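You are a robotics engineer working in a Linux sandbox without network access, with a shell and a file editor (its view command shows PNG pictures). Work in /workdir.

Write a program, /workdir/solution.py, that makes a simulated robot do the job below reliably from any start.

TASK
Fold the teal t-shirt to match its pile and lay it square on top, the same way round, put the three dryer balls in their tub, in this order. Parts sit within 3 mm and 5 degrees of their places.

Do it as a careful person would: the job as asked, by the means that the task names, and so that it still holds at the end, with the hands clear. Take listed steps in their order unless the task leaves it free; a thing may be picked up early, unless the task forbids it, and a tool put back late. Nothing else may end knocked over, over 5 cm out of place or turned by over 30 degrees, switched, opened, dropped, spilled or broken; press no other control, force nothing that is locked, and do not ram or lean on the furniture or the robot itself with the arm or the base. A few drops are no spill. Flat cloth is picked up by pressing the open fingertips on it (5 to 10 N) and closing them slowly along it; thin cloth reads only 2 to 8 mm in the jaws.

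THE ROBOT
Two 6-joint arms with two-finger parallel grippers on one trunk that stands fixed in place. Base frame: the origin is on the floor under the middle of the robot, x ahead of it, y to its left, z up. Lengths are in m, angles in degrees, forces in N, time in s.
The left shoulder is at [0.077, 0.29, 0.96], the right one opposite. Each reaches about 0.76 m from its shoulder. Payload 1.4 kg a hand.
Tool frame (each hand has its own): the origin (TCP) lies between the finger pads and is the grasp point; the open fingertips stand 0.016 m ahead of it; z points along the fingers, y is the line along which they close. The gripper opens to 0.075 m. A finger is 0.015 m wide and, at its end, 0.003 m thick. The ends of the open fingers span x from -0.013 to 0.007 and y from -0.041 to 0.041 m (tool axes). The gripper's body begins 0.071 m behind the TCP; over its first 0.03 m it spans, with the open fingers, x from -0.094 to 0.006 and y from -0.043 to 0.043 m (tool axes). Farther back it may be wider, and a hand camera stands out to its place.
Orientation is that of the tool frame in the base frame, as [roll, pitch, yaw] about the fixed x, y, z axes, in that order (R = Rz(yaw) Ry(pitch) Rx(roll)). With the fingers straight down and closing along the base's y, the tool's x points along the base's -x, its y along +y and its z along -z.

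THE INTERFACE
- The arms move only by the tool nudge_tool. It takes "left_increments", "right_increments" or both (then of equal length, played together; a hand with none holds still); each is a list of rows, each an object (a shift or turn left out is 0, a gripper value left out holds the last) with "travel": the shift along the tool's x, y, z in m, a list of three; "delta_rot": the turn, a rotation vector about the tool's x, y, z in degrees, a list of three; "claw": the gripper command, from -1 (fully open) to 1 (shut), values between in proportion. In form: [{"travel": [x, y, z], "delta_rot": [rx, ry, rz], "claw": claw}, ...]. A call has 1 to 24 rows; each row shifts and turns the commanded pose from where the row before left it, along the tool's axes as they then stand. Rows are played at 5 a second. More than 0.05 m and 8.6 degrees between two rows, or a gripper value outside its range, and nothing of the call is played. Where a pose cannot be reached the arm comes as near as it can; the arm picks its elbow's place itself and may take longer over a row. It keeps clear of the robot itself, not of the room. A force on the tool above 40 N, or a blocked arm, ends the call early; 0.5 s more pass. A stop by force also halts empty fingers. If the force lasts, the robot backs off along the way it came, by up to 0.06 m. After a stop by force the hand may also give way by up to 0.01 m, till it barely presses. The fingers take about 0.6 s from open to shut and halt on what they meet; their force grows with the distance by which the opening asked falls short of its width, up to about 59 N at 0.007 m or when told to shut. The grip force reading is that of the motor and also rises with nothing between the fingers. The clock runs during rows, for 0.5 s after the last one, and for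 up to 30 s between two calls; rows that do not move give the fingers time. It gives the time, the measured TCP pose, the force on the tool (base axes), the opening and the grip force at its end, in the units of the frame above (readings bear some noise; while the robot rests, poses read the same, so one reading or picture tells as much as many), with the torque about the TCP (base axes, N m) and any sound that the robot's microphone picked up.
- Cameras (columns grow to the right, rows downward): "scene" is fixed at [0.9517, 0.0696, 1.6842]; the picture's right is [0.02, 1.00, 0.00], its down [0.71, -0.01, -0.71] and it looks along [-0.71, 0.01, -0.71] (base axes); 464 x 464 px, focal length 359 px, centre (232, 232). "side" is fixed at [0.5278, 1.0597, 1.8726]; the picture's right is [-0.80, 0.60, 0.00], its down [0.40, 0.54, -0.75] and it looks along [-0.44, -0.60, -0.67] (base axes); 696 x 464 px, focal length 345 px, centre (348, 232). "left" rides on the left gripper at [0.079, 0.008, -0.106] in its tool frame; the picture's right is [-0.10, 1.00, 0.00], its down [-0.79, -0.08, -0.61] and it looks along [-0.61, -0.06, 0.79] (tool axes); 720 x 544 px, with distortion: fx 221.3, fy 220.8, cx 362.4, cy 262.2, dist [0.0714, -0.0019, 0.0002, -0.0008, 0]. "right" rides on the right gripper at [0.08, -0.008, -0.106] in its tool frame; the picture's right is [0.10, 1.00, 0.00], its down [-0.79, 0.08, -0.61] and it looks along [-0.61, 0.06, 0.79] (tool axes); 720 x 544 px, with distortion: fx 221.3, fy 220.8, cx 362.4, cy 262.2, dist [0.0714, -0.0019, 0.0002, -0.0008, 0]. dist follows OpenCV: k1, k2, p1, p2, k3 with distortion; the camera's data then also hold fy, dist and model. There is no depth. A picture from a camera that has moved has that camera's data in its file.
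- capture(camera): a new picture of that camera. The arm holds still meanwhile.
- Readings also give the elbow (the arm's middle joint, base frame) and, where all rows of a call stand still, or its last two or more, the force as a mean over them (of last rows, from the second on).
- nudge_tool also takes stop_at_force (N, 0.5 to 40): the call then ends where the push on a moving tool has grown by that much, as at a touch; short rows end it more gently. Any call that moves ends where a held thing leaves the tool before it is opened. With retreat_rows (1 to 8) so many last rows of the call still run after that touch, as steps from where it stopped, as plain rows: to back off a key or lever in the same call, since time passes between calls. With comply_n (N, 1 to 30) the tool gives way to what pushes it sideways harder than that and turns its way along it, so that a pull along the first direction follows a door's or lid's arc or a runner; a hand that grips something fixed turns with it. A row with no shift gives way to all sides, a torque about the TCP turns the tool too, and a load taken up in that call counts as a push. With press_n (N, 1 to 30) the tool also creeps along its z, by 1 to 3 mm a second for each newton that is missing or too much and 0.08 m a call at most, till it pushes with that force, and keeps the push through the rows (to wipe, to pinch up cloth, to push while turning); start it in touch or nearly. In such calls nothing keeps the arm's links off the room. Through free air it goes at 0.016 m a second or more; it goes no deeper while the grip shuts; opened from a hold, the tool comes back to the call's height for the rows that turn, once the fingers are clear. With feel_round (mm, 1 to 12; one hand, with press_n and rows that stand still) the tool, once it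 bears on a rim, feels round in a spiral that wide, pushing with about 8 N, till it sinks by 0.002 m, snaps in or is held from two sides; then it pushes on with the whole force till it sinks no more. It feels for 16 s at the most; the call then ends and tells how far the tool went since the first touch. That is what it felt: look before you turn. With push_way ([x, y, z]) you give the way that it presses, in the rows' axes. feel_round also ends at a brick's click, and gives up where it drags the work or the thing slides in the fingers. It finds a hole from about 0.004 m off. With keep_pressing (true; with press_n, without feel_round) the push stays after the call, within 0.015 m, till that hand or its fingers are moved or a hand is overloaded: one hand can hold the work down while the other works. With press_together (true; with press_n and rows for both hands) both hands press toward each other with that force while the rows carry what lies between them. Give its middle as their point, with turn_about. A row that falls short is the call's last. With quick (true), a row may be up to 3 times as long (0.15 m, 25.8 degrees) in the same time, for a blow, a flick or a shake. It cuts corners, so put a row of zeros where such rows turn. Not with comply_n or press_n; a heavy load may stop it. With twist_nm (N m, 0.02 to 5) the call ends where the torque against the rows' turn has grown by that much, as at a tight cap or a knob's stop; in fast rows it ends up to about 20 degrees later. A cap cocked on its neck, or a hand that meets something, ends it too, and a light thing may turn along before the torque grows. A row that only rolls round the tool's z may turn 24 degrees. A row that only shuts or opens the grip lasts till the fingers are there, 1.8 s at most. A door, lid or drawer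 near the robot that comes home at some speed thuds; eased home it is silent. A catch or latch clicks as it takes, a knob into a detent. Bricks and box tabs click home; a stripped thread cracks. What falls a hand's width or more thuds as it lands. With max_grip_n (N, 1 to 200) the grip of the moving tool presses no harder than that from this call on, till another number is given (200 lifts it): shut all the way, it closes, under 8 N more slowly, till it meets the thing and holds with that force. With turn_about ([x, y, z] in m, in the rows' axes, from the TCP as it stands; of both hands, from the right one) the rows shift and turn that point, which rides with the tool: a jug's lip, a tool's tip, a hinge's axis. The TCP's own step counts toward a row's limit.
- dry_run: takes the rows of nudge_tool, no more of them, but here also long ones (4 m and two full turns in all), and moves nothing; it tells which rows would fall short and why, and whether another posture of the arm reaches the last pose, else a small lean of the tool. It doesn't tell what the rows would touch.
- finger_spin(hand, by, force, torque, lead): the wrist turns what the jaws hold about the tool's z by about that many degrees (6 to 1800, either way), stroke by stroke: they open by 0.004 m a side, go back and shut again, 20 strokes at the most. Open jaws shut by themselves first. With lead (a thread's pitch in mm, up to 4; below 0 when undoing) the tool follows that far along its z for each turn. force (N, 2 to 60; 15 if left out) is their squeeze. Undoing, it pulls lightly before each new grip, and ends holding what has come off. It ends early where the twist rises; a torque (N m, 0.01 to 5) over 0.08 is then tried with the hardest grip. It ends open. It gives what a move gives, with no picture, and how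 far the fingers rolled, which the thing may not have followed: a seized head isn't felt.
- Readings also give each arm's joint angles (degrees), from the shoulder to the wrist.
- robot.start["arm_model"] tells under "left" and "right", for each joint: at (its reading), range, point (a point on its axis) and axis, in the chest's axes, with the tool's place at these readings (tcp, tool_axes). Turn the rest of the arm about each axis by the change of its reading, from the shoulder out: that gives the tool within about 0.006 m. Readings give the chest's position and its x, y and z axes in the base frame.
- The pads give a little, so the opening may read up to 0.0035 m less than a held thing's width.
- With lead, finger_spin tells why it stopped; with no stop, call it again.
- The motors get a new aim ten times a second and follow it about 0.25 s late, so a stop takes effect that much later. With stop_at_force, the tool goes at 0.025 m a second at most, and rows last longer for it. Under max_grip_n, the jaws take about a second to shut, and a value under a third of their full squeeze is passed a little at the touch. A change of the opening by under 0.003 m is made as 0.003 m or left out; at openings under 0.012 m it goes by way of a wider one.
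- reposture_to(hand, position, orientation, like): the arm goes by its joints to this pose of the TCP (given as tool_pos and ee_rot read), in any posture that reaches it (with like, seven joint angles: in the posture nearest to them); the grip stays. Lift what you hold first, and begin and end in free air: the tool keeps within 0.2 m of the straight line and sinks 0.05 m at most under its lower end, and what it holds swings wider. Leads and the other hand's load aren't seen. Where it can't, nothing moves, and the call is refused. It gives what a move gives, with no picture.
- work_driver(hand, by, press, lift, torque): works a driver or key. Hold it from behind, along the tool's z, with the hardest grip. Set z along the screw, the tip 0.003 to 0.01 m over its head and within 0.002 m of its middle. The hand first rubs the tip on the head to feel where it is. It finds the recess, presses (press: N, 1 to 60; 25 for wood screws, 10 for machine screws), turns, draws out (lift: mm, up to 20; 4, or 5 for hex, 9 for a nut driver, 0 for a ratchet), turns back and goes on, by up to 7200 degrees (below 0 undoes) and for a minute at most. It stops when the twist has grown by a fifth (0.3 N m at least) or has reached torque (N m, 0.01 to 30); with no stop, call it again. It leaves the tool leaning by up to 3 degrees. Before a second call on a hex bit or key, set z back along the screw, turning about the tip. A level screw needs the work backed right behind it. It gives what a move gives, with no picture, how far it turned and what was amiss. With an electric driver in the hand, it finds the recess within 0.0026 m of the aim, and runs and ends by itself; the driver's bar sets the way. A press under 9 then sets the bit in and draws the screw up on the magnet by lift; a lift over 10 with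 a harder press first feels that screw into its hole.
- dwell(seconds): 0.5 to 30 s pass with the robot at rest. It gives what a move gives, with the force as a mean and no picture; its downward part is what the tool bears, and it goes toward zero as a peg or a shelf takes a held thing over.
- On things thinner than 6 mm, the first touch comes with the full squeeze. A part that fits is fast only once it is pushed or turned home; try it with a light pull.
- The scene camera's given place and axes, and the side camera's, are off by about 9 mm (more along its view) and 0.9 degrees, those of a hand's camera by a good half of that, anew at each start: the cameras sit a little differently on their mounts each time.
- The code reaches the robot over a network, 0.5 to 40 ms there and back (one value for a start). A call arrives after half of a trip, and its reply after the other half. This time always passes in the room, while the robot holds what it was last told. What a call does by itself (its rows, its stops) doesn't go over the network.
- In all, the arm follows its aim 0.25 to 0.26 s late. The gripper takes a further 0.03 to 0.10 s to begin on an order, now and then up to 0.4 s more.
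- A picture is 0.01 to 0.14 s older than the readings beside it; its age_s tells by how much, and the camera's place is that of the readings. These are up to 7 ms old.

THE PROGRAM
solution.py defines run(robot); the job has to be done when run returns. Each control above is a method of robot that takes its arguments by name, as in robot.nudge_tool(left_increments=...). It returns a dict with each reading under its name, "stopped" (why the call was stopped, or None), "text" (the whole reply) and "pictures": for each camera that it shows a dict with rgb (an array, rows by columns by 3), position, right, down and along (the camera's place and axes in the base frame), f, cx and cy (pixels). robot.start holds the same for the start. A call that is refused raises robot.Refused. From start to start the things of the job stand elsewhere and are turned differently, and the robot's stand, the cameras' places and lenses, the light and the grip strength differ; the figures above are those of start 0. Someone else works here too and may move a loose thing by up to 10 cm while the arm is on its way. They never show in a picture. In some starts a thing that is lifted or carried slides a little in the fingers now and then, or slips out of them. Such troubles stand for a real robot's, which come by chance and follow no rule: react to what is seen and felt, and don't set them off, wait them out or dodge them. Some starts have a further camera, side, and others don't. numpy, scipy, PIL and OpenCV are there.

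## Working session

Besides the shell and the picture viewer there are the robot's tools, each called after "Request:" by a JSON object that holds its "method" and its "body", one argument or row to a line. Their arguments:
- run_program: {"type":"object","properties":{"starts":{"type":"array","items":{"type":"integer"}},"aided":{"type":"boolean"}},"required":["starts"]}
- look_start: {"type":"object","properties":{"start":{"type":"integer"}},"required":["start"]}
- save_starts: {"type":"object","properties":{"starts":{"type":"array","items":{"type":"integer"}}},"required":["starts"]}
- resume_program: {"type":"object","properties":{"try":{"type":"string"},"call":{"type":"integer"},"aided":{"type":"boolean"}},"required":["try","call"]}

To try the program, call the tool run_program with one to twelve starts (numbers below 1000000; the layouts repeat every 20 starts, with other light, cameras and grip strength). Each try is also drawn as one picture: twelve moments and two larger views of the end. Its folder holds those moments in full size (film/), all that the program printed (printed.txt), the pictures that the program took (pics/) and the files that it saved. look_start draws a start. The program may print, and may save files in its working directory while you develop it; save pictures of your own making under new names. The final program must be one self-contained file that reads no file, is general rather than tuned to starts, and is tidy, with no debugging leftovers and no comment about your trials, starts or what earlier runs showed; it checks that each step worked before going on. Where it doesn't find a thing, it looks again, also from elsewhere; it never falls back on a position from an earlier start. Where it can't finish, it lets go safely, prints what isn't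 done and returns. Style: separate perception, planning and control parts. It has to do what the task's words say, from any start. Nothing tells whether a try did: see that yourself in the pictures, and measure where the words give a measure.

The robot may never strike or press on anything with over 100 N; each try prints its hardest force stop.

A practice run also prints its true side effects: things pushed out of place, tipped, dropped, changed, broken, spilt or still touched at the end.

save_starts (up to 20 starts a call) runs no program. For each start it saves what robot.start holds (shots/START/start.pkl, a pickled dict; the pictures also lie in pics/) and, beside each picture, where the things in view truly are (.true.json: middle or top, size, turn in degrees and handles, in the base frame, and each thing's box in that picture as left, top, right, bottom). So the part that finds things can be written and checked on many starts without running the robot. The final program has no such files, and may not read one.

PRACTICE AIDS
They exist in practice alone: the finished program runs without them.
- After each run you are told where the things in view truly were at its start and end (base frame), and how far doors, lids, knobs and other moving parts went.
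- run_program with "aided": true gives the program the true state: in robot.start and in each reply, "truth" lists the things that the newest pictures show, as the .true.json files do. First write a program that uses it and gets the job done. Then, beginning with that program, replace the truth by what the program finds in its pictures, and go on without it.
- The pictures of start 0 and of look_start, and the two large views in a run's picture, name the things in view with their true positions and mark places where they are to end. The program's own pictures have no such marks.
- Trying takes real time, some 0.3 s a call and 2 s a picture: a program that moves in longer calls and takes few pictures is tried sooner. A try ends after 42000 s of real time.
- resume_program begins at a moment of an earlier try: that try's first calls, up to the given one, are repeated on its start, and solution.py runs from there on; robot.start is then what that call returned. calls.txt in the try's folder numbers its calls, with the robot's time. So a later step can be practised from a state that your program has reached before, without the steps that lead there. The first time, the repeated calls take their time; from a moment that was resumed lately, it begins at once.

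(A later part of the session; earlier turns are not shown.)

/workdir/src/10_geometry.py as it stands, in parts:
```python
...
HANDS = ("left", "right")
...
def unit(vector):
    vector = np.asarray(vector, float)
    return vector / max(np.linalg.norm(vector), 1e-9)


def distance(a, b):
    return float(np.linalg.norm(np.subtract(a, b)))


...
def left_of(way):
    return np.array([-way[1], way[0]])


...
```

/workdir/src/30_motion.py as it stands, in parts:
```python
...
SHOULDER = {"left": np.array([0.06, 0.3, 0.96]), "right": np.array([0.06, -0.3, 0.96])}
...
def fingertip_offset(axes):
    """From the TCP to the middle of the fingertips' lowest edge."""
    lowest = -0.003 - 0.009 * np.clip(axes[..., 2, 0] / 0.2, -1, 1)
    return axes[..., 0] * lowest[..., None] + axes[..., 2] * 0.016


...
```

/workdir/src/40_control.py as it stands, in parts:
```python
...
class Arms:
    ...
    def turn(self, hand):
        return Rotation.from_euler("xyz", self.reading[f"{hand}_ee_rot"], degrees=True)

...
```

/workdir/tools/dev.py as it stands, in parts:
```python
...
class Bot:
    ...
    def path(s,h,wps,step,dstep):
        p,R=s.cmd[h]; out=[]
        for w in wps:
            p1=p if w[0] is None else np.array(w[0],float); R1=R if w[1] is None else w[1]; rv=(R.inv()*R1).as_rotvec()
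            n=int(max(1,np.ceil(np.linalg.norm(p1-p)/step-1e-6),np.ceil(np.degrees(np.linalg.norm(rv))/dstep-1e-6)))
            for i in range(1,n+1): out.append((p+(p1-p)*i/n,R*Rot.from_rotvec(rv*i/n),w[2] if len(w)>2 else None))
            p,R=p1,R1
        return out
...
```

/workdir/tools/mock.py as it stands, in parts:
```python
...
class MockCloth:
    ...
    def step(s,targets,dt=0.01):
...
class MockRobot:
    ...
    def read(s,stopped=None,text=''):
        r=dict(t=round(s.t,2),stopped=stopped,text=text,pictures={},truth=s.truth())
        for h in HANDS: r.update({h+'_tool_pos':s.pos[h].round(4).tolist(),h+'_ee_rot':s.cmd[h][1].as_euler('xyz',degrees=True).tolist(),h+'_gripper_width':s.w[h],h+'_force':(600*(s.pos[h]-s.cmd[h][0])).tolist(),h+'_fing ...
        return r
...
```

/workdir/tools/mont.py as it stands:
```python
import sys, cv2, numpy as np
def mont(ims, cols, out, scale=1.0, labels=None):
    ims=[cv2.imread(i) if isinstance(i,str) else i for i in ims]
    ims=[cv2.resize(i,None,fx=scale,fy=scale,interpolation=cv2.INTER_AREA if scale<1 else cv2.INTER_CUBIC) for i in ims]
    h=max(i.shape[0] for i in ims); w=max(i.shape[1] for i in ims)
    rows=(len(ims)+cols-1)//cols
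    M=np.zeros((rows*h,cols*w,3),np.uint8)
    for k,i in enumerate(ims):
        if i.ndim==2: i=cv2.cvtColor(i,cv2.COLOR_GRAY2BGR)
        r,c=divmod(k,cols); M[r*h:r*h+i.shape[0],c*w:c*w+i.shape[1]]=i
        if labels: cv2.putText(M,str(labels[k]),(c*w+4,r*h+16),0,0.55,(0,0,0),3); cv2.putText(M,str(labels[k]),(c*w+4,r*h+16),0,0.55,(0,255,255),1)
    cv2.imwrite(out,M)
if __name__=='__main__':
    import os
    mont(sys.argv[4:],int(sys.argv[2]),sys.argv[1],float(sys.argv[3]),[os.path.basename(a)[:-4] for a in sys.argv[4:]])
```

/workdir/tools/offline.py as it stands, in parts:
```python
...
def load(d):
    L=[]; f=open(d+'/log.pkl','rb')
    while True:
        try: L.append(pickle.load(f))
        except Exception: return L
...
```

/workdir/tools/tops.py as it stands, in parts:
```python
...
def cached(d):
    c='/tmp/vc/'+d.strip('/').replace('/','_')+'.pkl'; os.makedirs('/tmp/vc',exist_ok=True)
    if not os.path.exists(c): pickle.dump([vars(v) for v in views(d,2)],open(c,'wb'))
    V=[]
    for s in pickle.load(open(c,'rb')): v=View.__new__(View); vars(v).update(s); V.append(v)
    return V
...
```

View /workdir/view/p.png

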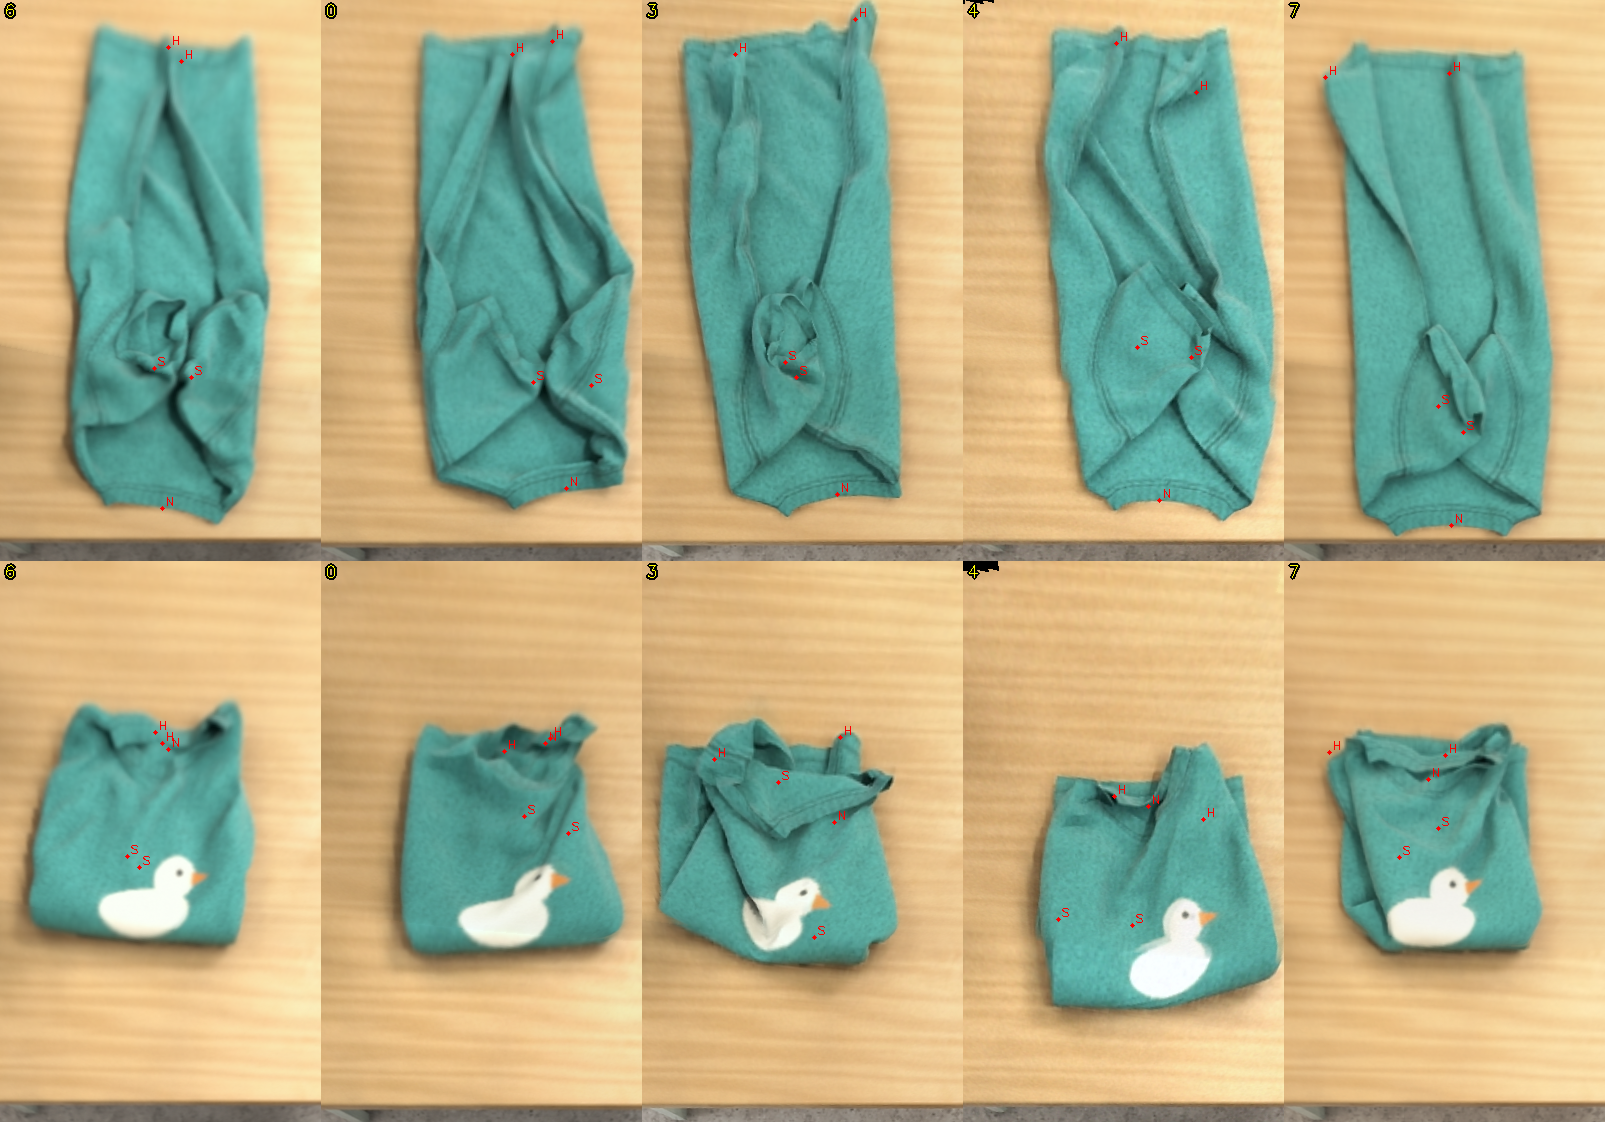

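```bash
cd /workdir && cat > tools/pinches.py <<'E'
import sys
exec(open('/workdir/tools/offline.py').read())
def pinches(d):
    L=load(d); out=[]; prev=None; hover=None
    for i,e in enumerate(L):
        if e['name']=='nudge_tool' and 'pinch' in e['stack'] and e['stack'][-3]=='grip':
            P=[x for x in L[:i] if x['name']=='nudge_tool'][-1]; Hh=[x for x in L[:i] if x['name']=='dwell'][-1]
            for h in HANDS:
                if h+'_increments' not in e['args']: continue
                R=Rotation.from_euler('xyz',P[h+'_ee_rot'],degrees=True); tip=np.array(P[h+'_tool_pos'])+fingertip_offset(R.as_matrix())
                R2=Rotation.from_euler('xyz',e[h+'_ee_rot'],degrees=True); tip2=np.array(e[h+'_tool_pos'])+fingertip_offset(R2.as_matrix())
                M=R.as_matrix(); step=[s for s in e['stack'] if s in ('open_up','lay_flat','draw_up','fold_sides','fold_across','stack','fetch')]
                out.append(dict(n=e['n'],h=h,step=step[-1] if step else '?',tip=tip,tip2=tip2,lean=np.degrees(np.arccos(-M[2,2])),slant=np.degrees(np.arcsin(M[2,1])),xz=np.degrees(np.arcsin(M[2,0])),w=e[h+'_gripper_width'],fz=P[h+'_force'][2]-Hh[h+'_force'][2],fz2=e[h+'_force'][2]-Hh[h+'_force'][2]))
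    return out
if __name__=='__main__':
    lim=float(sys.argv[1])
    for d in sys.argv[2:]:
        for p in pinches(d):
            if p['w']<lim: print(d.split('start')[1],p['n'],p['step'],p['h'],p['tip'],((p['tip2']-p['tip'])*1000).round(),'lean %.0f slant %.0f xz %.0f w %.1f fz %.0f %.0f'%(p['lean'],p['slant'],p['xz'],p['w']*1000,p['fz'],p['fz2']))
E
python tools/pinches.py 0.0009 runs/009_start*; python - <<'E'
__name__='x'; exec(open('/workdir/tools/pinches.py').read())
A=[p for d in glob.glob('runs/009_start*') for p in pinches(d)]
for lo,hi in ((0,10),(10,22),(22,35),(35,41),(41,50)):
    B=[p for p in A if lo<=p['lean']<hi]; G=[p for p in B if p['w']>0.0008]
    print(lo,hi,len(B),len(G),'w',np.round(np.percentile([p['w']*1000 for p in G],[10,50,90]),1),'z',np.round(np.percentile([p['tip'][2] for p in G],[10,50,90]),4),'fz',np.round(np.percentile([p['fz'] for p in G],[10,50,90])))
E
```

```text
0 119 draw_up right [0.627 0.048 0.755] [2. 7. 2.] lean 44 slant 0 xz -44 w 0.0 fz 4 2
1 90 open_up left [0.648 0.008 0.753] [ 3. -4.  1.] lean 44 slant -1 xz -44 w 0.0 fz 5 4
1 96 open_up left [0.641 0.017 0.752] [  4. -11.   0.] lean 42 slant 0 xz -42 w 0.0 fz 8 5
1 102 open_up left [0.643 0.021 0.752] [  3. -10.   0.] lean 43 slant -1 xz -43 w 0.0 fz 5 5
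1 176 open_up left [0.646 0.021 0.752] [ 0. -9.  0.] lean 43 slant -0 xz -43 w 0.0 fz 4 4
1 182 open_up left [0.647 0.028 0.752] [ 1. -5.  0.] lean 44 slant -1 xz -44 w 0.0 fz 5 3
1 233 open_up left [0.652 0.003 0.753] [ 0. -6.  0.] lean 45 slant -1 xz -45 w 0.0 fz 8 5
1 239 open_up left [0.652 0.008 0.753] [ 3. -4.  1.] lean 45 slant -1 xz -45 w 0.0 fz 5 2
1 245 open_up left [0.646 0.015 0.753] [ -0. -10.  -1.] lean 43 slant -0 xz -43 w 0.0 fz 5 7
13 93 open_up left [0.649 0.007 0.745] [ 2.  7. -0.] lean 43 slant -0 xz -43 w 0.0 fz 4 2
13 99 open_up left [0.647 0.015 0.745] [ 2.  8. -0.] lean 43 slant -0 xz -43 w 0.0 fz 6 5
13 213 open_up left [0.632 0.013 0.745] [1. 1. 0.] lean 43 slant -0 xz -43 w 0.0 fz 3 0
13 219 open_up left [0.628 0.015 0.745] [2. 3. 0.] lean 43 slant -0 xz -43 w 0.0 fz 6 5
16 115 draw_up right [0.617 0.069 0.75 ] [ 0.  3. -1.] lean 44 slant -0 xz -44 w 0.0 fz 0 2
16 144 fold_sides left [0.652 0.05  0.735] [-0. -1. -1.] lean 42 slant -0 xz -42 w 0.0 fz -6 -2
16 150 fold_sides left [0.651 0.055 0.731] [ 1. -1.  0.] lean 42 slant 0 xz -42 w 0.0 fz 3 1
16 156 fold_sides left [0.651 0.06  0.731] [ 1.  0. -1.] lean 42 slant 0 xz -42 w 0.0 fz 6 2
16 171 fold_sides left [0.637 0.043 0.735] [-0.  0. -1.] lean 42 slant -0 xz -42 w 0.0 fz -2 -1
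16 177 fold_sides left [0.648 0.05  0.735] [ 0. -0. -3.] lean 42 slant -0 xz -42 w 0.0 fz 1 0
16 183 fold_sides left [0.638 0.057 0.73 ] [ 0.  0. -1.] lean 42 slant -0 xz -42 w 0.0 fz 4 3
16 198 fold_sides left [0.642 0.039 0.735] [-1. -0. -2.] lean 42 slant -0 xz -42 w 0.0 fz -0 -1
16 204 fold_sides left [0.642 0.046 0.733] [ 1. -1. -1.] lean 42 slant -0 xz -42 w 0.0 fz 2 2
16 210 fold_sides left [0.641 0.055 0.729] [ 1.  0. -1.] lean 42 slant 0 xz -42 w 0.0 fz 2 3
16 309 draw_up right [0.542 0.086 0.748] [-1.  5.  0.] lean 35 slant -0 xz -35 w 0.0 fz 2 2
2 90 open_up left [ 0.624 -0.001  0.74 ] [ 1.  0. -1.] lean 43 slant -0 xz -43 w 0.0 fz 4 1
3 189 fold_sides left [0.696 0.384 0.748] [ 2. -1. -1.] lean 41 slant 0 xz -41 w 0.0 fz -0 2
3 195 fold_sides left [0.696 0.392 0.747] [ 3. -1. -0.] lean 41 slant 0 xz -41 w 0.0 fz 5 5
4 121 draw_up right [0.609 0.027 0.736] [ 1. -0.  1.] lean 42 slant -0 xz -42 w 0.0 fz 2 0
5 43 open_up left [0.427 0.024 0.743] [2. 2. 0.] lean 3 slant -0 xz -3 w 0.0 fz 5 5
5 61 open_up right [0.407 0.029 0.746] [ 1.  5. -1.] lean 7 slant 0 xz -7 w 0.0 fz 3 3
5 100 open_up left [0.632 0.031 0.739] [ 2. -0.  0.] lean 43 slant -1 xz -43 w 0.0 fz -0 -1
8 136 open_up left [0.638 0.027 0.743] [ 1. -4. -0.] lean 43 slant -1 xz -43 w 0.0 fz 3 2
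9 117 draw_up left [0.615 0.38  0.736] [ 0. -0. -2.] lean 27 slant 0 xz -27 w 0.0 fz 1 1
9 123 draw_up left [0.62  0.381 0.736] [-0. -1. -2.] lean 28 slant 1 xz -28 w 0.0 fz 3 3
9 129 draw_up left [0.623 0.376 0.736] [ 1. -1. -2.] lean 28 slant 1 xz -28 w 0.0 fz 5 3
9 150 draw_up left [0.641 0.39  0.732] [ 1. -1. -1.] lean 39 slant 0 xz -39 w 0.0 fz 1 -2
9 156 draw_up left [0.639 0.378 0.732] [ 0. -0. -0.] lean 39 slant 0 xz -39 w 0.0 fz 1 -1
9 162 draw_up left [0.631 0.375 0.731] [0. 0. 1.] lean 39 slant 0 xz -39 w 0.0 fz 3 0
9 183 draw_up left [0.646 0.382 0.733] [1. 1. 0.] lean 39 slant -0 xz -39 w 0.0 fz -1 -2
9 189 draw_up left [0.641 0.376 0.732] [ 1.  1. -0.] lean 39 slant -0 xz -39 w 0.0 fz -1 -0
9 195 draw_up left [0.638 0.373 0.732] [ 0.  0. -1.] lean 40 slant 0 xz -40 w 0.0 fz 2 0
9 227 open_up left [0.333 0.022 0.744] [-1.  3. -1.] lean 0 slant -1 xz 0 w 0.0 fz 5 6
0 10 77 74 w [1.8 2.3 2.9] z [0.741 0.743 0.747] fz [ 4.  6. 10.]
10 22 17 17 w [2.1 3.4 6.4] z [0.741 0.745 0.748] fz [ 3.  9. 20.]
22 35 20 16 w [1.6 2.3 6.2] z [0.741 0.747 0.754] fz [3. 5. 8.]
35 41 22 14 w [1.4 2.1 2.6] z [0.74  0.745 0.749] fz [1. 3. 4.]
41 50 57 30 w [1.6 2.  3.1] z [0.741 0.747 0.753] fz [1. 3. 6.]
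```

```bash
cd /workdir && for s in 3 7; do echo "-- $s"; sed -n '/== measure/,/== fold_across/p' runs/009_start$s/notes.txt | cut -c1-200 | sed 's/  */ /g; s/, /,/g'; done
```

```text
-- 3
120 t=110 == measure min 45 ([[701,384,757],[723,63,742],[368,-19,747],[331,404,745],[242,180,742]],0.764)
127 t=115 spread Spread(ov 0.935 dbl 0 o [-0.005,0.47] hd 182 shr 1.02) print 0.0
127 t=115 == fold_sides min 46 ([[701,384,757],[723,63,742],[368,-19,747],[331,404,745],[242,180,742]],0.764)
133 t=120 body Box([0.476,0.207] hd -178.0 L 0.484 W 0.356) Box([0.485,0.197] hd -178.0 L 0.471 W 0.425)
138 t=124 closer right [0.368,-0.044] [0.0,12.0]
140 t=127 held {'right': [0.374,-0.033]} [(0.0024,2,0)] ([[701,383,757],[723,63,742],[370,-27,740],[331,404,745],[244,179,742]],0.761)
142 t=130 carried {'right': [0.372,0.033,0.804]} {'right': [0.364,0.249,0.763]} [0.0024]
144 t=132 let go ([[701,384,757],[715,89,762],[375,226,757],[331,404,745],[245,180,742]],0.779)
151 t=138 body Box([0.476,0.207] hd -178.0 L 0.484 W 0.356) Box([0.482,0.252] hd -178.0 L 0.472 W 0.321)
155 t=140 closer left [0.364,0.428] [2.0,6.0]
157 t=143 held {'left': [0.362,0.424]} [(0.0024,0,0)] ([[702,385,757],[713,90,762],[378,234,758],[332,419,744],[246,193,742]],0.78)
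159 t=146 carried {'left': [0.366,0.382,0.796]} {'left': [0.372,0.193,0.763]} [0.0024]
161 t=148 let go ([[666,376,752],[713,89,762],[377,229,755],[350,216,771],[246,193,742]],0.79)
167 t=152 body Box([0.474,0.209] hd -178.0 L 0.484 W 0.356) Box([0.481,0.22] hd -178.0 L 0.470 W 0.265)
171 t=156 closer left [0.672,0.086] [8.0,0.0]
173 t=158 held {'left': [0.678,0.083]} [(0.0031,44,-7)] ([[678,367,752],[714,74,756],[385,224,755],[359,212,771],[250,194,742]],0.79)
175 t=160 carried {'left': [0.685,0.099,0.763]} {'left': [0.683,0.162,0.763]} [0.0031]
177 t=162 let go ([[678,368,752],[717,162,761],[384,224,755],[359,213,771],[250,194,742]],0.789)
183 t=167 body Box([0.482,0.201] hd -178.0 L 0.484 W 0.356) Box([0.486,0.225] hd -178.0 L 0.474 W 0.236)
187 t=170 closer left [0.682,0.376] [6.0,6.0]
193 t=176 closer left [0.682,0.376] [6.0,24.0]
199 t=182 closer left [0.682,0.376] [12.0,24.0]
201 t=185 held {'left': [0.694,0.36]} [(0.0017,42,0)] ([[692,408,747],[740,166,760],[396,236,757],[381,225,771],[263,186,742]],0.793)
203 t=187 carried {'left': [0.706,0.361,0.768]} {'left': [0.71,0.268,0.763]} [0.0017]
205 t=190 let go ([[703,320,754],[740,166,760],[395,235,757],[380,224,771],[263,186,742]],0.792)
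211 t=194 body Box([0.492,0.211] hd -178.0 L 0.484 W 0.356) Box([0.498,0.241] hd -178.0 L 0.476 W 0.228)
215 t=197 closer left [0.622,0.36] [-2.0,4.0]
217 t=200 held {'left': [0.631,0.356]} [(0.0024,26,15)] ([[703,341,746],[741,167,760],[398,238,757],[383,227,771],[266,185,742]],0.793)
219 t=202 carried {'left': [0.63,0.342,0.763]} {'left': [0.632,0.269,0.763]} [0.0024]
221 t=205 let go ([[706,287,748],[741,167,760],[398,237,757],[383,226,771],[266,185,742]],0.792)
227 t=209 body Box([0.492,0.213] hd -178.0 L 0.484 W 0.356) Box([0.5,0.23] hd -178.0 L 0.475 W 0.200)
227 t=209 == fold_across min 82 ([[706,287,748],[741,167,760],[398,237,757],[383,226,771],[266,185,742]],0.792)
-- 7
143 t=133 == measure min 58 ([[701,389,753],[703,51,743],[321,70,771],[306,434,744],[233,198,742]],0.771)
150 t=139 spread Spread(ov 0.914 dbl 0 o [-0.01,0.465] hd 182 shr 1.02) print 0.0
150 t=139 == fold_sides min 58 ([[701,389,753],[703,51,743],[321,70,771],[306,434,744],[233,198,742]],0.771)
156 t=144 body Box([0.465,0.22] hd -178.0 L 0.484 W 0.356) Box([0.476,0.231] hd -178.0 L 0.470 W 0.392)
161 t=148 closer right [0.32,0.002] [-2.0,10.0]
163 t=151 held {'right': [0.326,0.014]} [(0.0019,2,-7)] ([[699,388,753],[703,51,743],[331,42,772],[306,434,744],[234,197,742]],0.772)
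165 t=153 carried {'right': [0.323,0.064,0.786]} {'right': [0.317,0.222,0.761]} [0.0015]
167 t=156 let go ([[699,388,753],[703,100,754],[350,217,745],[306,434,744],[234,197,742]],0.77)
174 t=162 body Box([0.465,0.22] hd -178.0 L 0.484 W 0.356) Box([0.474,0.26] hd -178.0 L 0.471 W 0.341)
178 t=165 closer left [0.32,0.45] [-2.0,2.0]
180 t=168 held {'left': [0.324,0.443]} [(0.003,1,15)] ([[696,395,754],[694,107,754],[348,228,745],[308,439,741],[232,213,742]],0.771)
182 t=171 carried {'left': [0.324,0.395,0.798]} {'left': [0.331,0.193,0.761]} [0.003]
184 t=173 let go ([[665,361,748],[694,107,754],[349,228,745],[317,201,768],[231,212,742]],0.785)
190 t=177 body Box([0.459,0.228] hd -178.0 L 0.484 W 0.356) Box([0.47,0.212] hd -178.0 L 0.471 W 0.240)
194 t=181 closer left [0.672,0.088] [8.0,0.0]
196 t=184 held {'left': [0.677,0.086]} [(0.003,44,-7)] ([[677,348,748],[695,94,751],[354,226,745],[324,200,769],[235,213,742]],0.786)
198 t=186 carried {'left': [0.684,0.108,0.766]} {'left': [0.681,0.2,0.761]} [0.003]
200 t=188 let go ([[677,348,748],[687,215,755],[354,226,745],[324,200,769],[235,213,742]],0.785)
206 t=192 body Box([0.467,0.224] hd -178.0 L 0.484 W 0.356) Box([0.476,0.219] hd -178.0 L 0.479 W 0.198)
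210 t=196 closer left [0.672,0.35] [4.0,4.0]
212 t=198 held {'left': [0.68,0.351]} [(0.0023,38,0)] ([[683,352,749],[687,215,755],[354,226,745],[328,201,769],[235,213,742]],0.785)
214 t=200 carried {'left': [0.684,0.344,0.761]} {'left': [0.686,0.302,0.761]} [0.0023]
216 t=203 let go ([[683,340,751],[687,215,755],[354,226,745],[328,201,770],[235,213,742]],0.785)
222 t=208 body Box([0.467,0.224] hd -178.0 L 0.484 W 0.356) Box([0.476,0.219] hd -178.0 L 0.479 W 0.197)
222 t=208 == fold_across min 85 ([[683,339,751],[687,215,755],[354,226,745],[328,201,770],[235,213,742]],0.785)
```

```bash
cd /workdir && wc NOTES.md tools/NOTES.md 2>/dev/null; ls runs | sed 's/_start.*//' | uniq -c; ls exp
```

```text
  30  583 3378 NOTES.md
  30  583 3378 total
      1 002
      1 003
     12 005
      6 006
      2 007
     12 008
     12 009
b2.py
c1.py
p1.py
v1.py
```

```bash
cd /workdir && python - <<'E'
__name__='x'; exec(open('/workdir/tools/tops.py').read()); exec(open('/workdir/tools/pinches.py').read())
rows=[]
for d in sorted(glob.glob('runs/009_start*')):
    V=cached(d); L=load(d)
    for p in pinches(d):
        v=[v for v in V if v.hand==p['h'] and v.n<p['n']][-1]
        M=v.turn.as_matrix(); rows.append((d.split('start')[1],p,np.degrees(np.arcsin(M[2,1])),np.degrees(np.arccos(-M[2,2]))))
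for s in sorted(set(r[0] for r in rows),key=int):
    print(s,' '.join('%s%s%+.0f/%.0f/%.0fN'%('!!' if r[1]['w']<0.0008 else '',r[1]['h'][0],r[2],r[3],r[1]['fz']) for r in rows if r[0]==s and (r[1]['lean']>22 or r[1]['w']<0.0008)))
E
```

```text
0 r-2/36/3N !!r+1/34/4N r+1/35/5N l+1/44/-2N l+2/38/2N r+2/20/9N r+3/21/6N
1 !!l+3/38/5N !!l+4/38/8N !!l+3/39/5N l+1/17/5N !!l+3/38/4N !!l+3/38/5N l+3/38/6N !!l+3/38/8N !!l+3/38/5N !!l+3/38/5N l+1/17/7N
2 !!l+0/43/4N l+1/43/3N l+0/41/4N l+0/43/-1N l+0/40/1N
3 r-1/38/4N l-0/29/7N r-0/43/1N l+1/41/4N !!l-0/37/-0N !!l-0/37/5N l-1/38/5N l+1/23/5N r+0/25/6N
4 r+4/44/1N l-2/21/7N !!r+1/46/2N r+0/45/4N l+4/37/8N l+3/30/7N r-2/26/2N r-3/26/5N
5 !!l+1/6/5N !!r-1/8/3N !!l+2/45/-0N l+3/44/3N r-1/43/2N l+1/41/4N
6 r+2/38/3N l+1/27/3N r+2/38/0N l+2/42/2N l+2/38/3N r+1/27/6N
7 r+0/37/4N l+0/23/5N r+1/40/3N l+1/42/0N l+0/36/3N r+1/22/8N
8 l+2/42/1N !!l+1/42/3N l+1/42/4N r+0/39/2N l+1/25/4N r+0/36/4N l+2/42/3N l+1/36/4N
9 r-7/40/6N !!l+4/32/1N r-5/37/6N !!l+3/31/3N !!l+3/31/5N !!l+4/45/1N r-7/41/3N !!l+3/44/1N !!l+4/45/3N !!l+3/44/-1N r-7/40/8N !!l+3/44/-1N !!l+3/44/2N !!l-4/5/5N
13 !!l-2/42/4N !!l-2/41/6N l-1/42/6N !!l-2/42/3N !!l-1/41/6N l-1/41/6N
16 r-1/40/3N l+4/26/3N !!r-0/40/0N r-0/40/1N !!l-3/48/-6N !!l-2/46/3N !!l-2/46/6N !!l-4/48/-2N !!l-3/46/1N !!l-3/46/4N !!l-4/47/-0N !!l-3/47/2N !!l-3/46/2N r-1/41/3N !!r-0/31/2N r+1/31/2N
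```

```bash
cd /workdir && python - <<'E'
__name__='x'; exec(open('/workdir/tools/offline.py').read())
import collections
T=collections.defaultdict(lambda:[0,0,0])
for d in glob.glob('runs/009_start*'):
    t=0
    for e in load(d)[1:]:
        st=[s for s in e['stack'] if s not in('new','call','send','run','<lambda>','<listcomp>','<dictcomp>','<genexpr>')]
        k=e['name']+':'+'/'.join(st[-3:]); dt=e.get('t',t)-t; t=e.get('t',t)
        T[k][0]+=1; T[k][1]+=dt; T[k][2]+=e['real']
for k,(n,s,r) in sorted(T.items(),key=lambda x:-x[1][2])[:22]: print('%-55s n %4d sim/call %.1f real/call %4.0f  min/start %.1f'%(k,n,s/n,r/n,r/720))
L=load('runs/009_start6'); t=0
for e in L[1:]:
    dt=e.get('t',t)-t; t=e.get('t',t)
    if e['n'] in (30,143,218,254): print(e['n'],round(dt,1),round(e['real']),e['text'][:330].replace('\n',' | '))
E
```

```text
nudge_tool:trail_out/carry/move                         n   49 sim/call 5.0 real/call  206  min/start 14.0
nudge_tool:hang/carry/move                              n  157 sim/call 1.1 real/call   43  min/start 9.5
nudge_tool:lay_down/carry/move                          n   34 sim/call 4.4 real/call  176  min/start 8.3
nudge_tool:open_up/pinch/move                           n  108 sim/call 1.7 real/call   52  min/start 7.8
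dwell:look/shoot/settle                                 n  654 sim/call 1.0 real/call    8  min/start 7.7
nudge_tool:go/swing_to/move                             n  557 sim/call 1.2 real/call    9  min/start 6.9
nudge_tool:open_up/pinch/grip                           n   89 sim/call 1.2 real/call   51  min/start 6.3
nudge_tool:let_go/rise/move                             n   99 sim/call 1.1 real/call   28  min/start 3.9
nudge_tool:pinch/approach/move                          n  167 sim/call 2.0 real/call   15  min/start 3.4
nudge_tool:fold_sides/carry/move                        n   23 sim/call 2.4 real/call  103  min/start 3.3
nudge_tool:lay_down/let_go/grip                         n   34 sim/call 1.6 real/call   63  min/start 3.0
nudge_tool:draw_up/pinch/move                           n   34 sim/call 1.7 real/call   56  min/start 2.7
nudge_tool:fold_across/pinch/grip                       n    5 sim/call 5.5 real/call  327  min/start 2.3
nudge_tool:fold_sides/pinch/grip                        n   34 sim/call 1.1 real/call   44  min/start 2.1
nudge_tool:fold_sides/pinch/move                        n   45 sim/call 1.7 real/call   31  min/start 2.0
nudge_tool:stack/carry/move                             n    7 sim/call 3.8 real/call  180  min/start 1.8
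nudge_tool:draw_up/pinch/grip                           n   21 sim/call 1.4 real/call   57  min/start 1.7
nudge_tool:fold_across/carry/move                       n   10 sim/call 2.7 real/call  118  min/start 1.6
nudge_tool:pinch/rise/move                              n   42 sim/call 0.9 real/call   28  min/start 1.6
nudge_tool:fold_sides/let_go/grip                       n   23 sim/call 1.1 real/call   50  min/start 1.6
nudge_tool:<module>/move_ball/move                      n  183 sim/call 1.5 real/call    5  min/start 1.1
nudge_tool:stack/pinch/grip                             n    4 sim/call 3.6 real/call  204  min/start 1.1
30 1.3 64 t: 25.2 | left_tool_pos: [0.3415, 0.2595, 0.759] | left_ee_rot: [-177.8, -0.2, -127.4] | left_force: [-0.1, -1.2, 6.2] | left_mean force: [-1.14, 0.25, 7.21] | left_moment: [-0.09, -0.01, 0.0] | left_gripper_width: 0.0019 | left_finger_force: 51.8 | left_joint angles: [0.2, 27.5, 0.0, 127.0, 23.9, 88.5, 52.8] | left_elbow: [0.2022, 0.3, 1.194] | ri
143 0.9 34 t: 129.1 | left_tool_pos: [0.6552, 0.0232, 0.763] | left_ee_rot: [-179.6, 44.3, 165.5] | left_force: [-9.7, 5.7, 2.5] | left_mean force: [1.68, -0.74, 2.41] | left_moment: [-0.04, -0.03, -0.09] | left_gripper_width: 0.0019 | left_finger_force: 51.7 | left_joint angles: [26.4, 76.1, 0.0, 40.8, 19.4, 97.9, 8.5] | left_elbow: [0.3079, 0.1769, 1.023]
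218 5.6 301 t: 203.7 | left_tool_pos: [0.3091, 0.2941, 0.7596] | left_ee_rot: [175.8, 14.3, 88.7] | left_force: [0.4, 0.7, 12.3] | left_mean force: [-0.63, 1.0, 12.31] | left_moment: [-0.01, -0.07, -0.03] | left_gripper_width: 0.0057 | left_finger_force: 9.4 | left_joint angles: [1.8, 15.5, 0.0, 144.3, 15.8, 75.8, -88.5] | left_elbow: [0.1501, 0.2969, 1.214]
254 5.6 382 t: 238.4 | left_tool_pos: [0.4128, 0.3233, 0.7642] | left_ee_rot: [176.7, 14.4, 89.3] | left_force: [-0.4, -0.6, 8.1] | left_mean force: [-0.12, 0.36, 8.34] | left_moment: [-0.01, 0.02, -0.04] | left_gripper_width: 0.0073 | left_finger_force: 21.9 | left_joint angles: [-3.6, 31.7, 0.0, 115.9, 30.0, 75.4, -93.6] | left_elbow: [0.2189, 0.3099, 1.18
```

```bash
cd /workdir && python - <<'E'
__name__='x'; exec(open('/workdir/tools/offline.py').read())
R=[]
for d in glob.glob('runs/009_start*'):
    L=load(d)
    for i,e in enumerate(L):
        if e['name']=='nudge_tool' and 'pinch' in e['stack'] and e['stack'][-3]=='grip':
            P=[x for x in L[:i] if x['name']=='nudge_tool'][-1]; Hh=[x for x in L[:i] if x['name']=='dwell'][-1]
            for h in HANDS:
                if h+'_increments' not in e['args']: continue
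                T=Rotation.from_euler('xyz',Hh[h+'_ee_rot'],degrees=True)
                cmd=T.apply(np.sum([r['travel'] for r in P['args'][h+'_increments']],0))
                dl=np.array(P[h+'_tool_pos'])-Hh[h+'_tool_pos']-cmd
                r=distance(P[h+'_tool_pos'][:2],SHOULDER[h][:2]); out=unit(np.array(P[h+'_tool_pos'][:2])-SHOULDER[h][:2])
                R.append((r,dl[2]*1000,P[h+'_force'][2]-Hh[h+'_force'][2],e[h+'_gripper_width']*1000,dl[:2]@out*1000,dl[:2]@left_of(out)*1000,Hh[h+'_force'][2],e[h+'_mean force'][2] if h+'_mean force' in e else np.nan,(np.array(e[h+'_tool_pos'])-P[h+'_tool_pos'])[2]*1000))
R=np.array(R)
for lo,hi in ((0.15,0.3),(0.3,0.4),(0.4,0.5),(0.5,0.58),(0.58,0.7)):
    for ok in (1,0):
        B=R[(R[:,0]>lo)&(R[:,0]<=hi)&((R[:,3]>0.8)==ok)]
        if len(B): print(lo,hi,'ok' if ok else 'EMPTY',len(B),'dlag',np.percentile(B[:,1],[10,50,90]).round(),'df',np.percentile(B[:,2],[10,50,90]).round(),'k',np.polyfit(B[:,1],B[:,2],1).round(2) if len(B)>5 else '','out',np.percentile(B[:,4],[10,50,90]).round(),'side',np.percentile(B[:,5],[10,50,90]).round(),'f hover',np.percentile(B[:,6],[10,50,90]).round(),'f after',np.nanpercentile(B[:,7],[10,50,90]).round())
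E
```

```text
0.15 0.3 ok 24 dlag [ 5.  8. 13.] df [ 8. 10. 16.] k [0.75 4.97] out [-1.  1.  3.] side [-2. -1.  2.] f hover [1. 1. 2.] f after [ 7.  9. 15.]
0.3 0.4 ok 19 dlag [ 6. 10. 15.] df [ 5.  6. 10.] k [0.29 4.23] out [-1.  1.  3.] side [-1.  1.  3.] f hover [0. 1. 1.] f after [5. 6. 8.]
0.3 0.4 EMPTY 1 dlag [10. 10. 10.] df [5. 5. 5.] k  out [-2. -2. -2.] side [1. 1. 1.] f hover [1. 1. 1.] f after [6. 6. 6.]
0.4 0.5 ok 43 dlag [ 7.  9. 16.] df [3. 5. 7.] k [0.24 2.53] out [-1.  1.  3.] side [-2. -0.  1.] f hover [-0.  1.  1.] f after [4. 5. 6.]
0.4 0.5 EMPTY 2 dlag [ 8.  9. 10.] df [4. 4. 5.] k  out [-0.  1.  3.] side [-0.  0.  1.] f hover [-0.  1.  2.] f after [4. 5. 5.]
0.5 0.58 ok 19 dlag [ 3. 11. 20.] df [2. 5. 7.] k [0.21 2.38] out [-2.  1.  4.] side [-2.  0.  3.] f hover [-0.  1.  1.] f after [3. 4. 5.]
0.5 0.58 EMPTY 6 dlag [ 2.  3. 16.] df [1. 2. 4.] k [0.16 1.29] out [-3.  1.  5.] side [1. 2. 2.] f hover [-1.  0.  1.] f after [1. 2. 2.]
0.58 0.7 ok 46 dlag [ 7. 14. 28.] df [1. 3. 6.] k [0.16 0.73] out [ 3.  6. 11.] side [-3. -1.  1.] f hover [-2.  0.  1.] f after [2. 3. 4.]
0.58 0.7 EMPTY 33 dlag [-6. 12. 26.] df [-1.  3.  6.] k [0.2  0.52] out [-2.  2.  7.] side [-3. -0.  2.] f hover [-1.  0.  2.] f after [0. 2. 5.]
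```

```bash
cd /workdir && python - <<'E'
import pickle,glob,numpy as np,cv2,sys
sys.path.insert(0,'tools'); from mont import mont
ims=[];L=[]
for s in range(20):
    S=pickle.load(open(f'shots/{s}/start.pkl','rb')); p=S['pictures']['scene']
    print(s,np.round(p['position'],2),p['rgb'].shape[:2],round(p['f']),end=' | ' if s%2==0 else '\n')
for s in (0,3,4,6,7):
    d=f'runs/009_start{s}'; F=sorted(glob.glob(d+'/pics/*_scene.png'))
    for f in F[3:4]: ims.append(cv2.resize(cv2.imread(f),None,fx=460/cv2.imread(f).shape[0],fy=460/cv2.imread(f).shape[0])); L.append(f.split('start')[1])
mont(ims,3,'view/s.png',1.0,L)
E
```

```text
0 [0.95 0.07 1.68] (464, 464) 359 | 1 [ 0.58 -1.02  2.04] (464, 464) 387
2 [ 0.47 -0.29  2.1 ] (464, 464) 298 | 3 [ 0.55 -0.23  2.07] (464, 464) 292
4 [ 0.56 -0.81  1.68] (464, 464) 292 | 5 [0.09 1.13 2.12] (464, 464) 246
6 [ 0.73 -0.43  1.79] (464, 464) 351 | 7 [ 0.58 -0.75  2.26] (464, 464) 454
8 [1.   0.62 2.23] (464, 464) 388 | 9 [ 0.71 -0.03  1.97] (464, 464) 286
10 [ 0.61 -0.68  1.74] (464, 464) 328 | 11 [ 0.26 -0.96  1.78] (464, 464) 237
12 [ 0.64 -0.62  2.29] (464, 464) 428 | 13 [ 0.97 -0.08  1.61] (464, 464) 367
14 [ 0.29 -0.7   2.  ] (464, 464) 262 | 15 [ 0.38 -0.99  1.63] (464, 464) 248
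16 [ 0.11 -1.37  1.06] (464, 464) 245 | 17 [ 0.44 -0.71  1.89] (464, 464) 283
18 [ 0.56 -0.48  1.94] (464, 464) 342 | 19 [ 0.32 -0.89  1.81] (464, 464) 248
```

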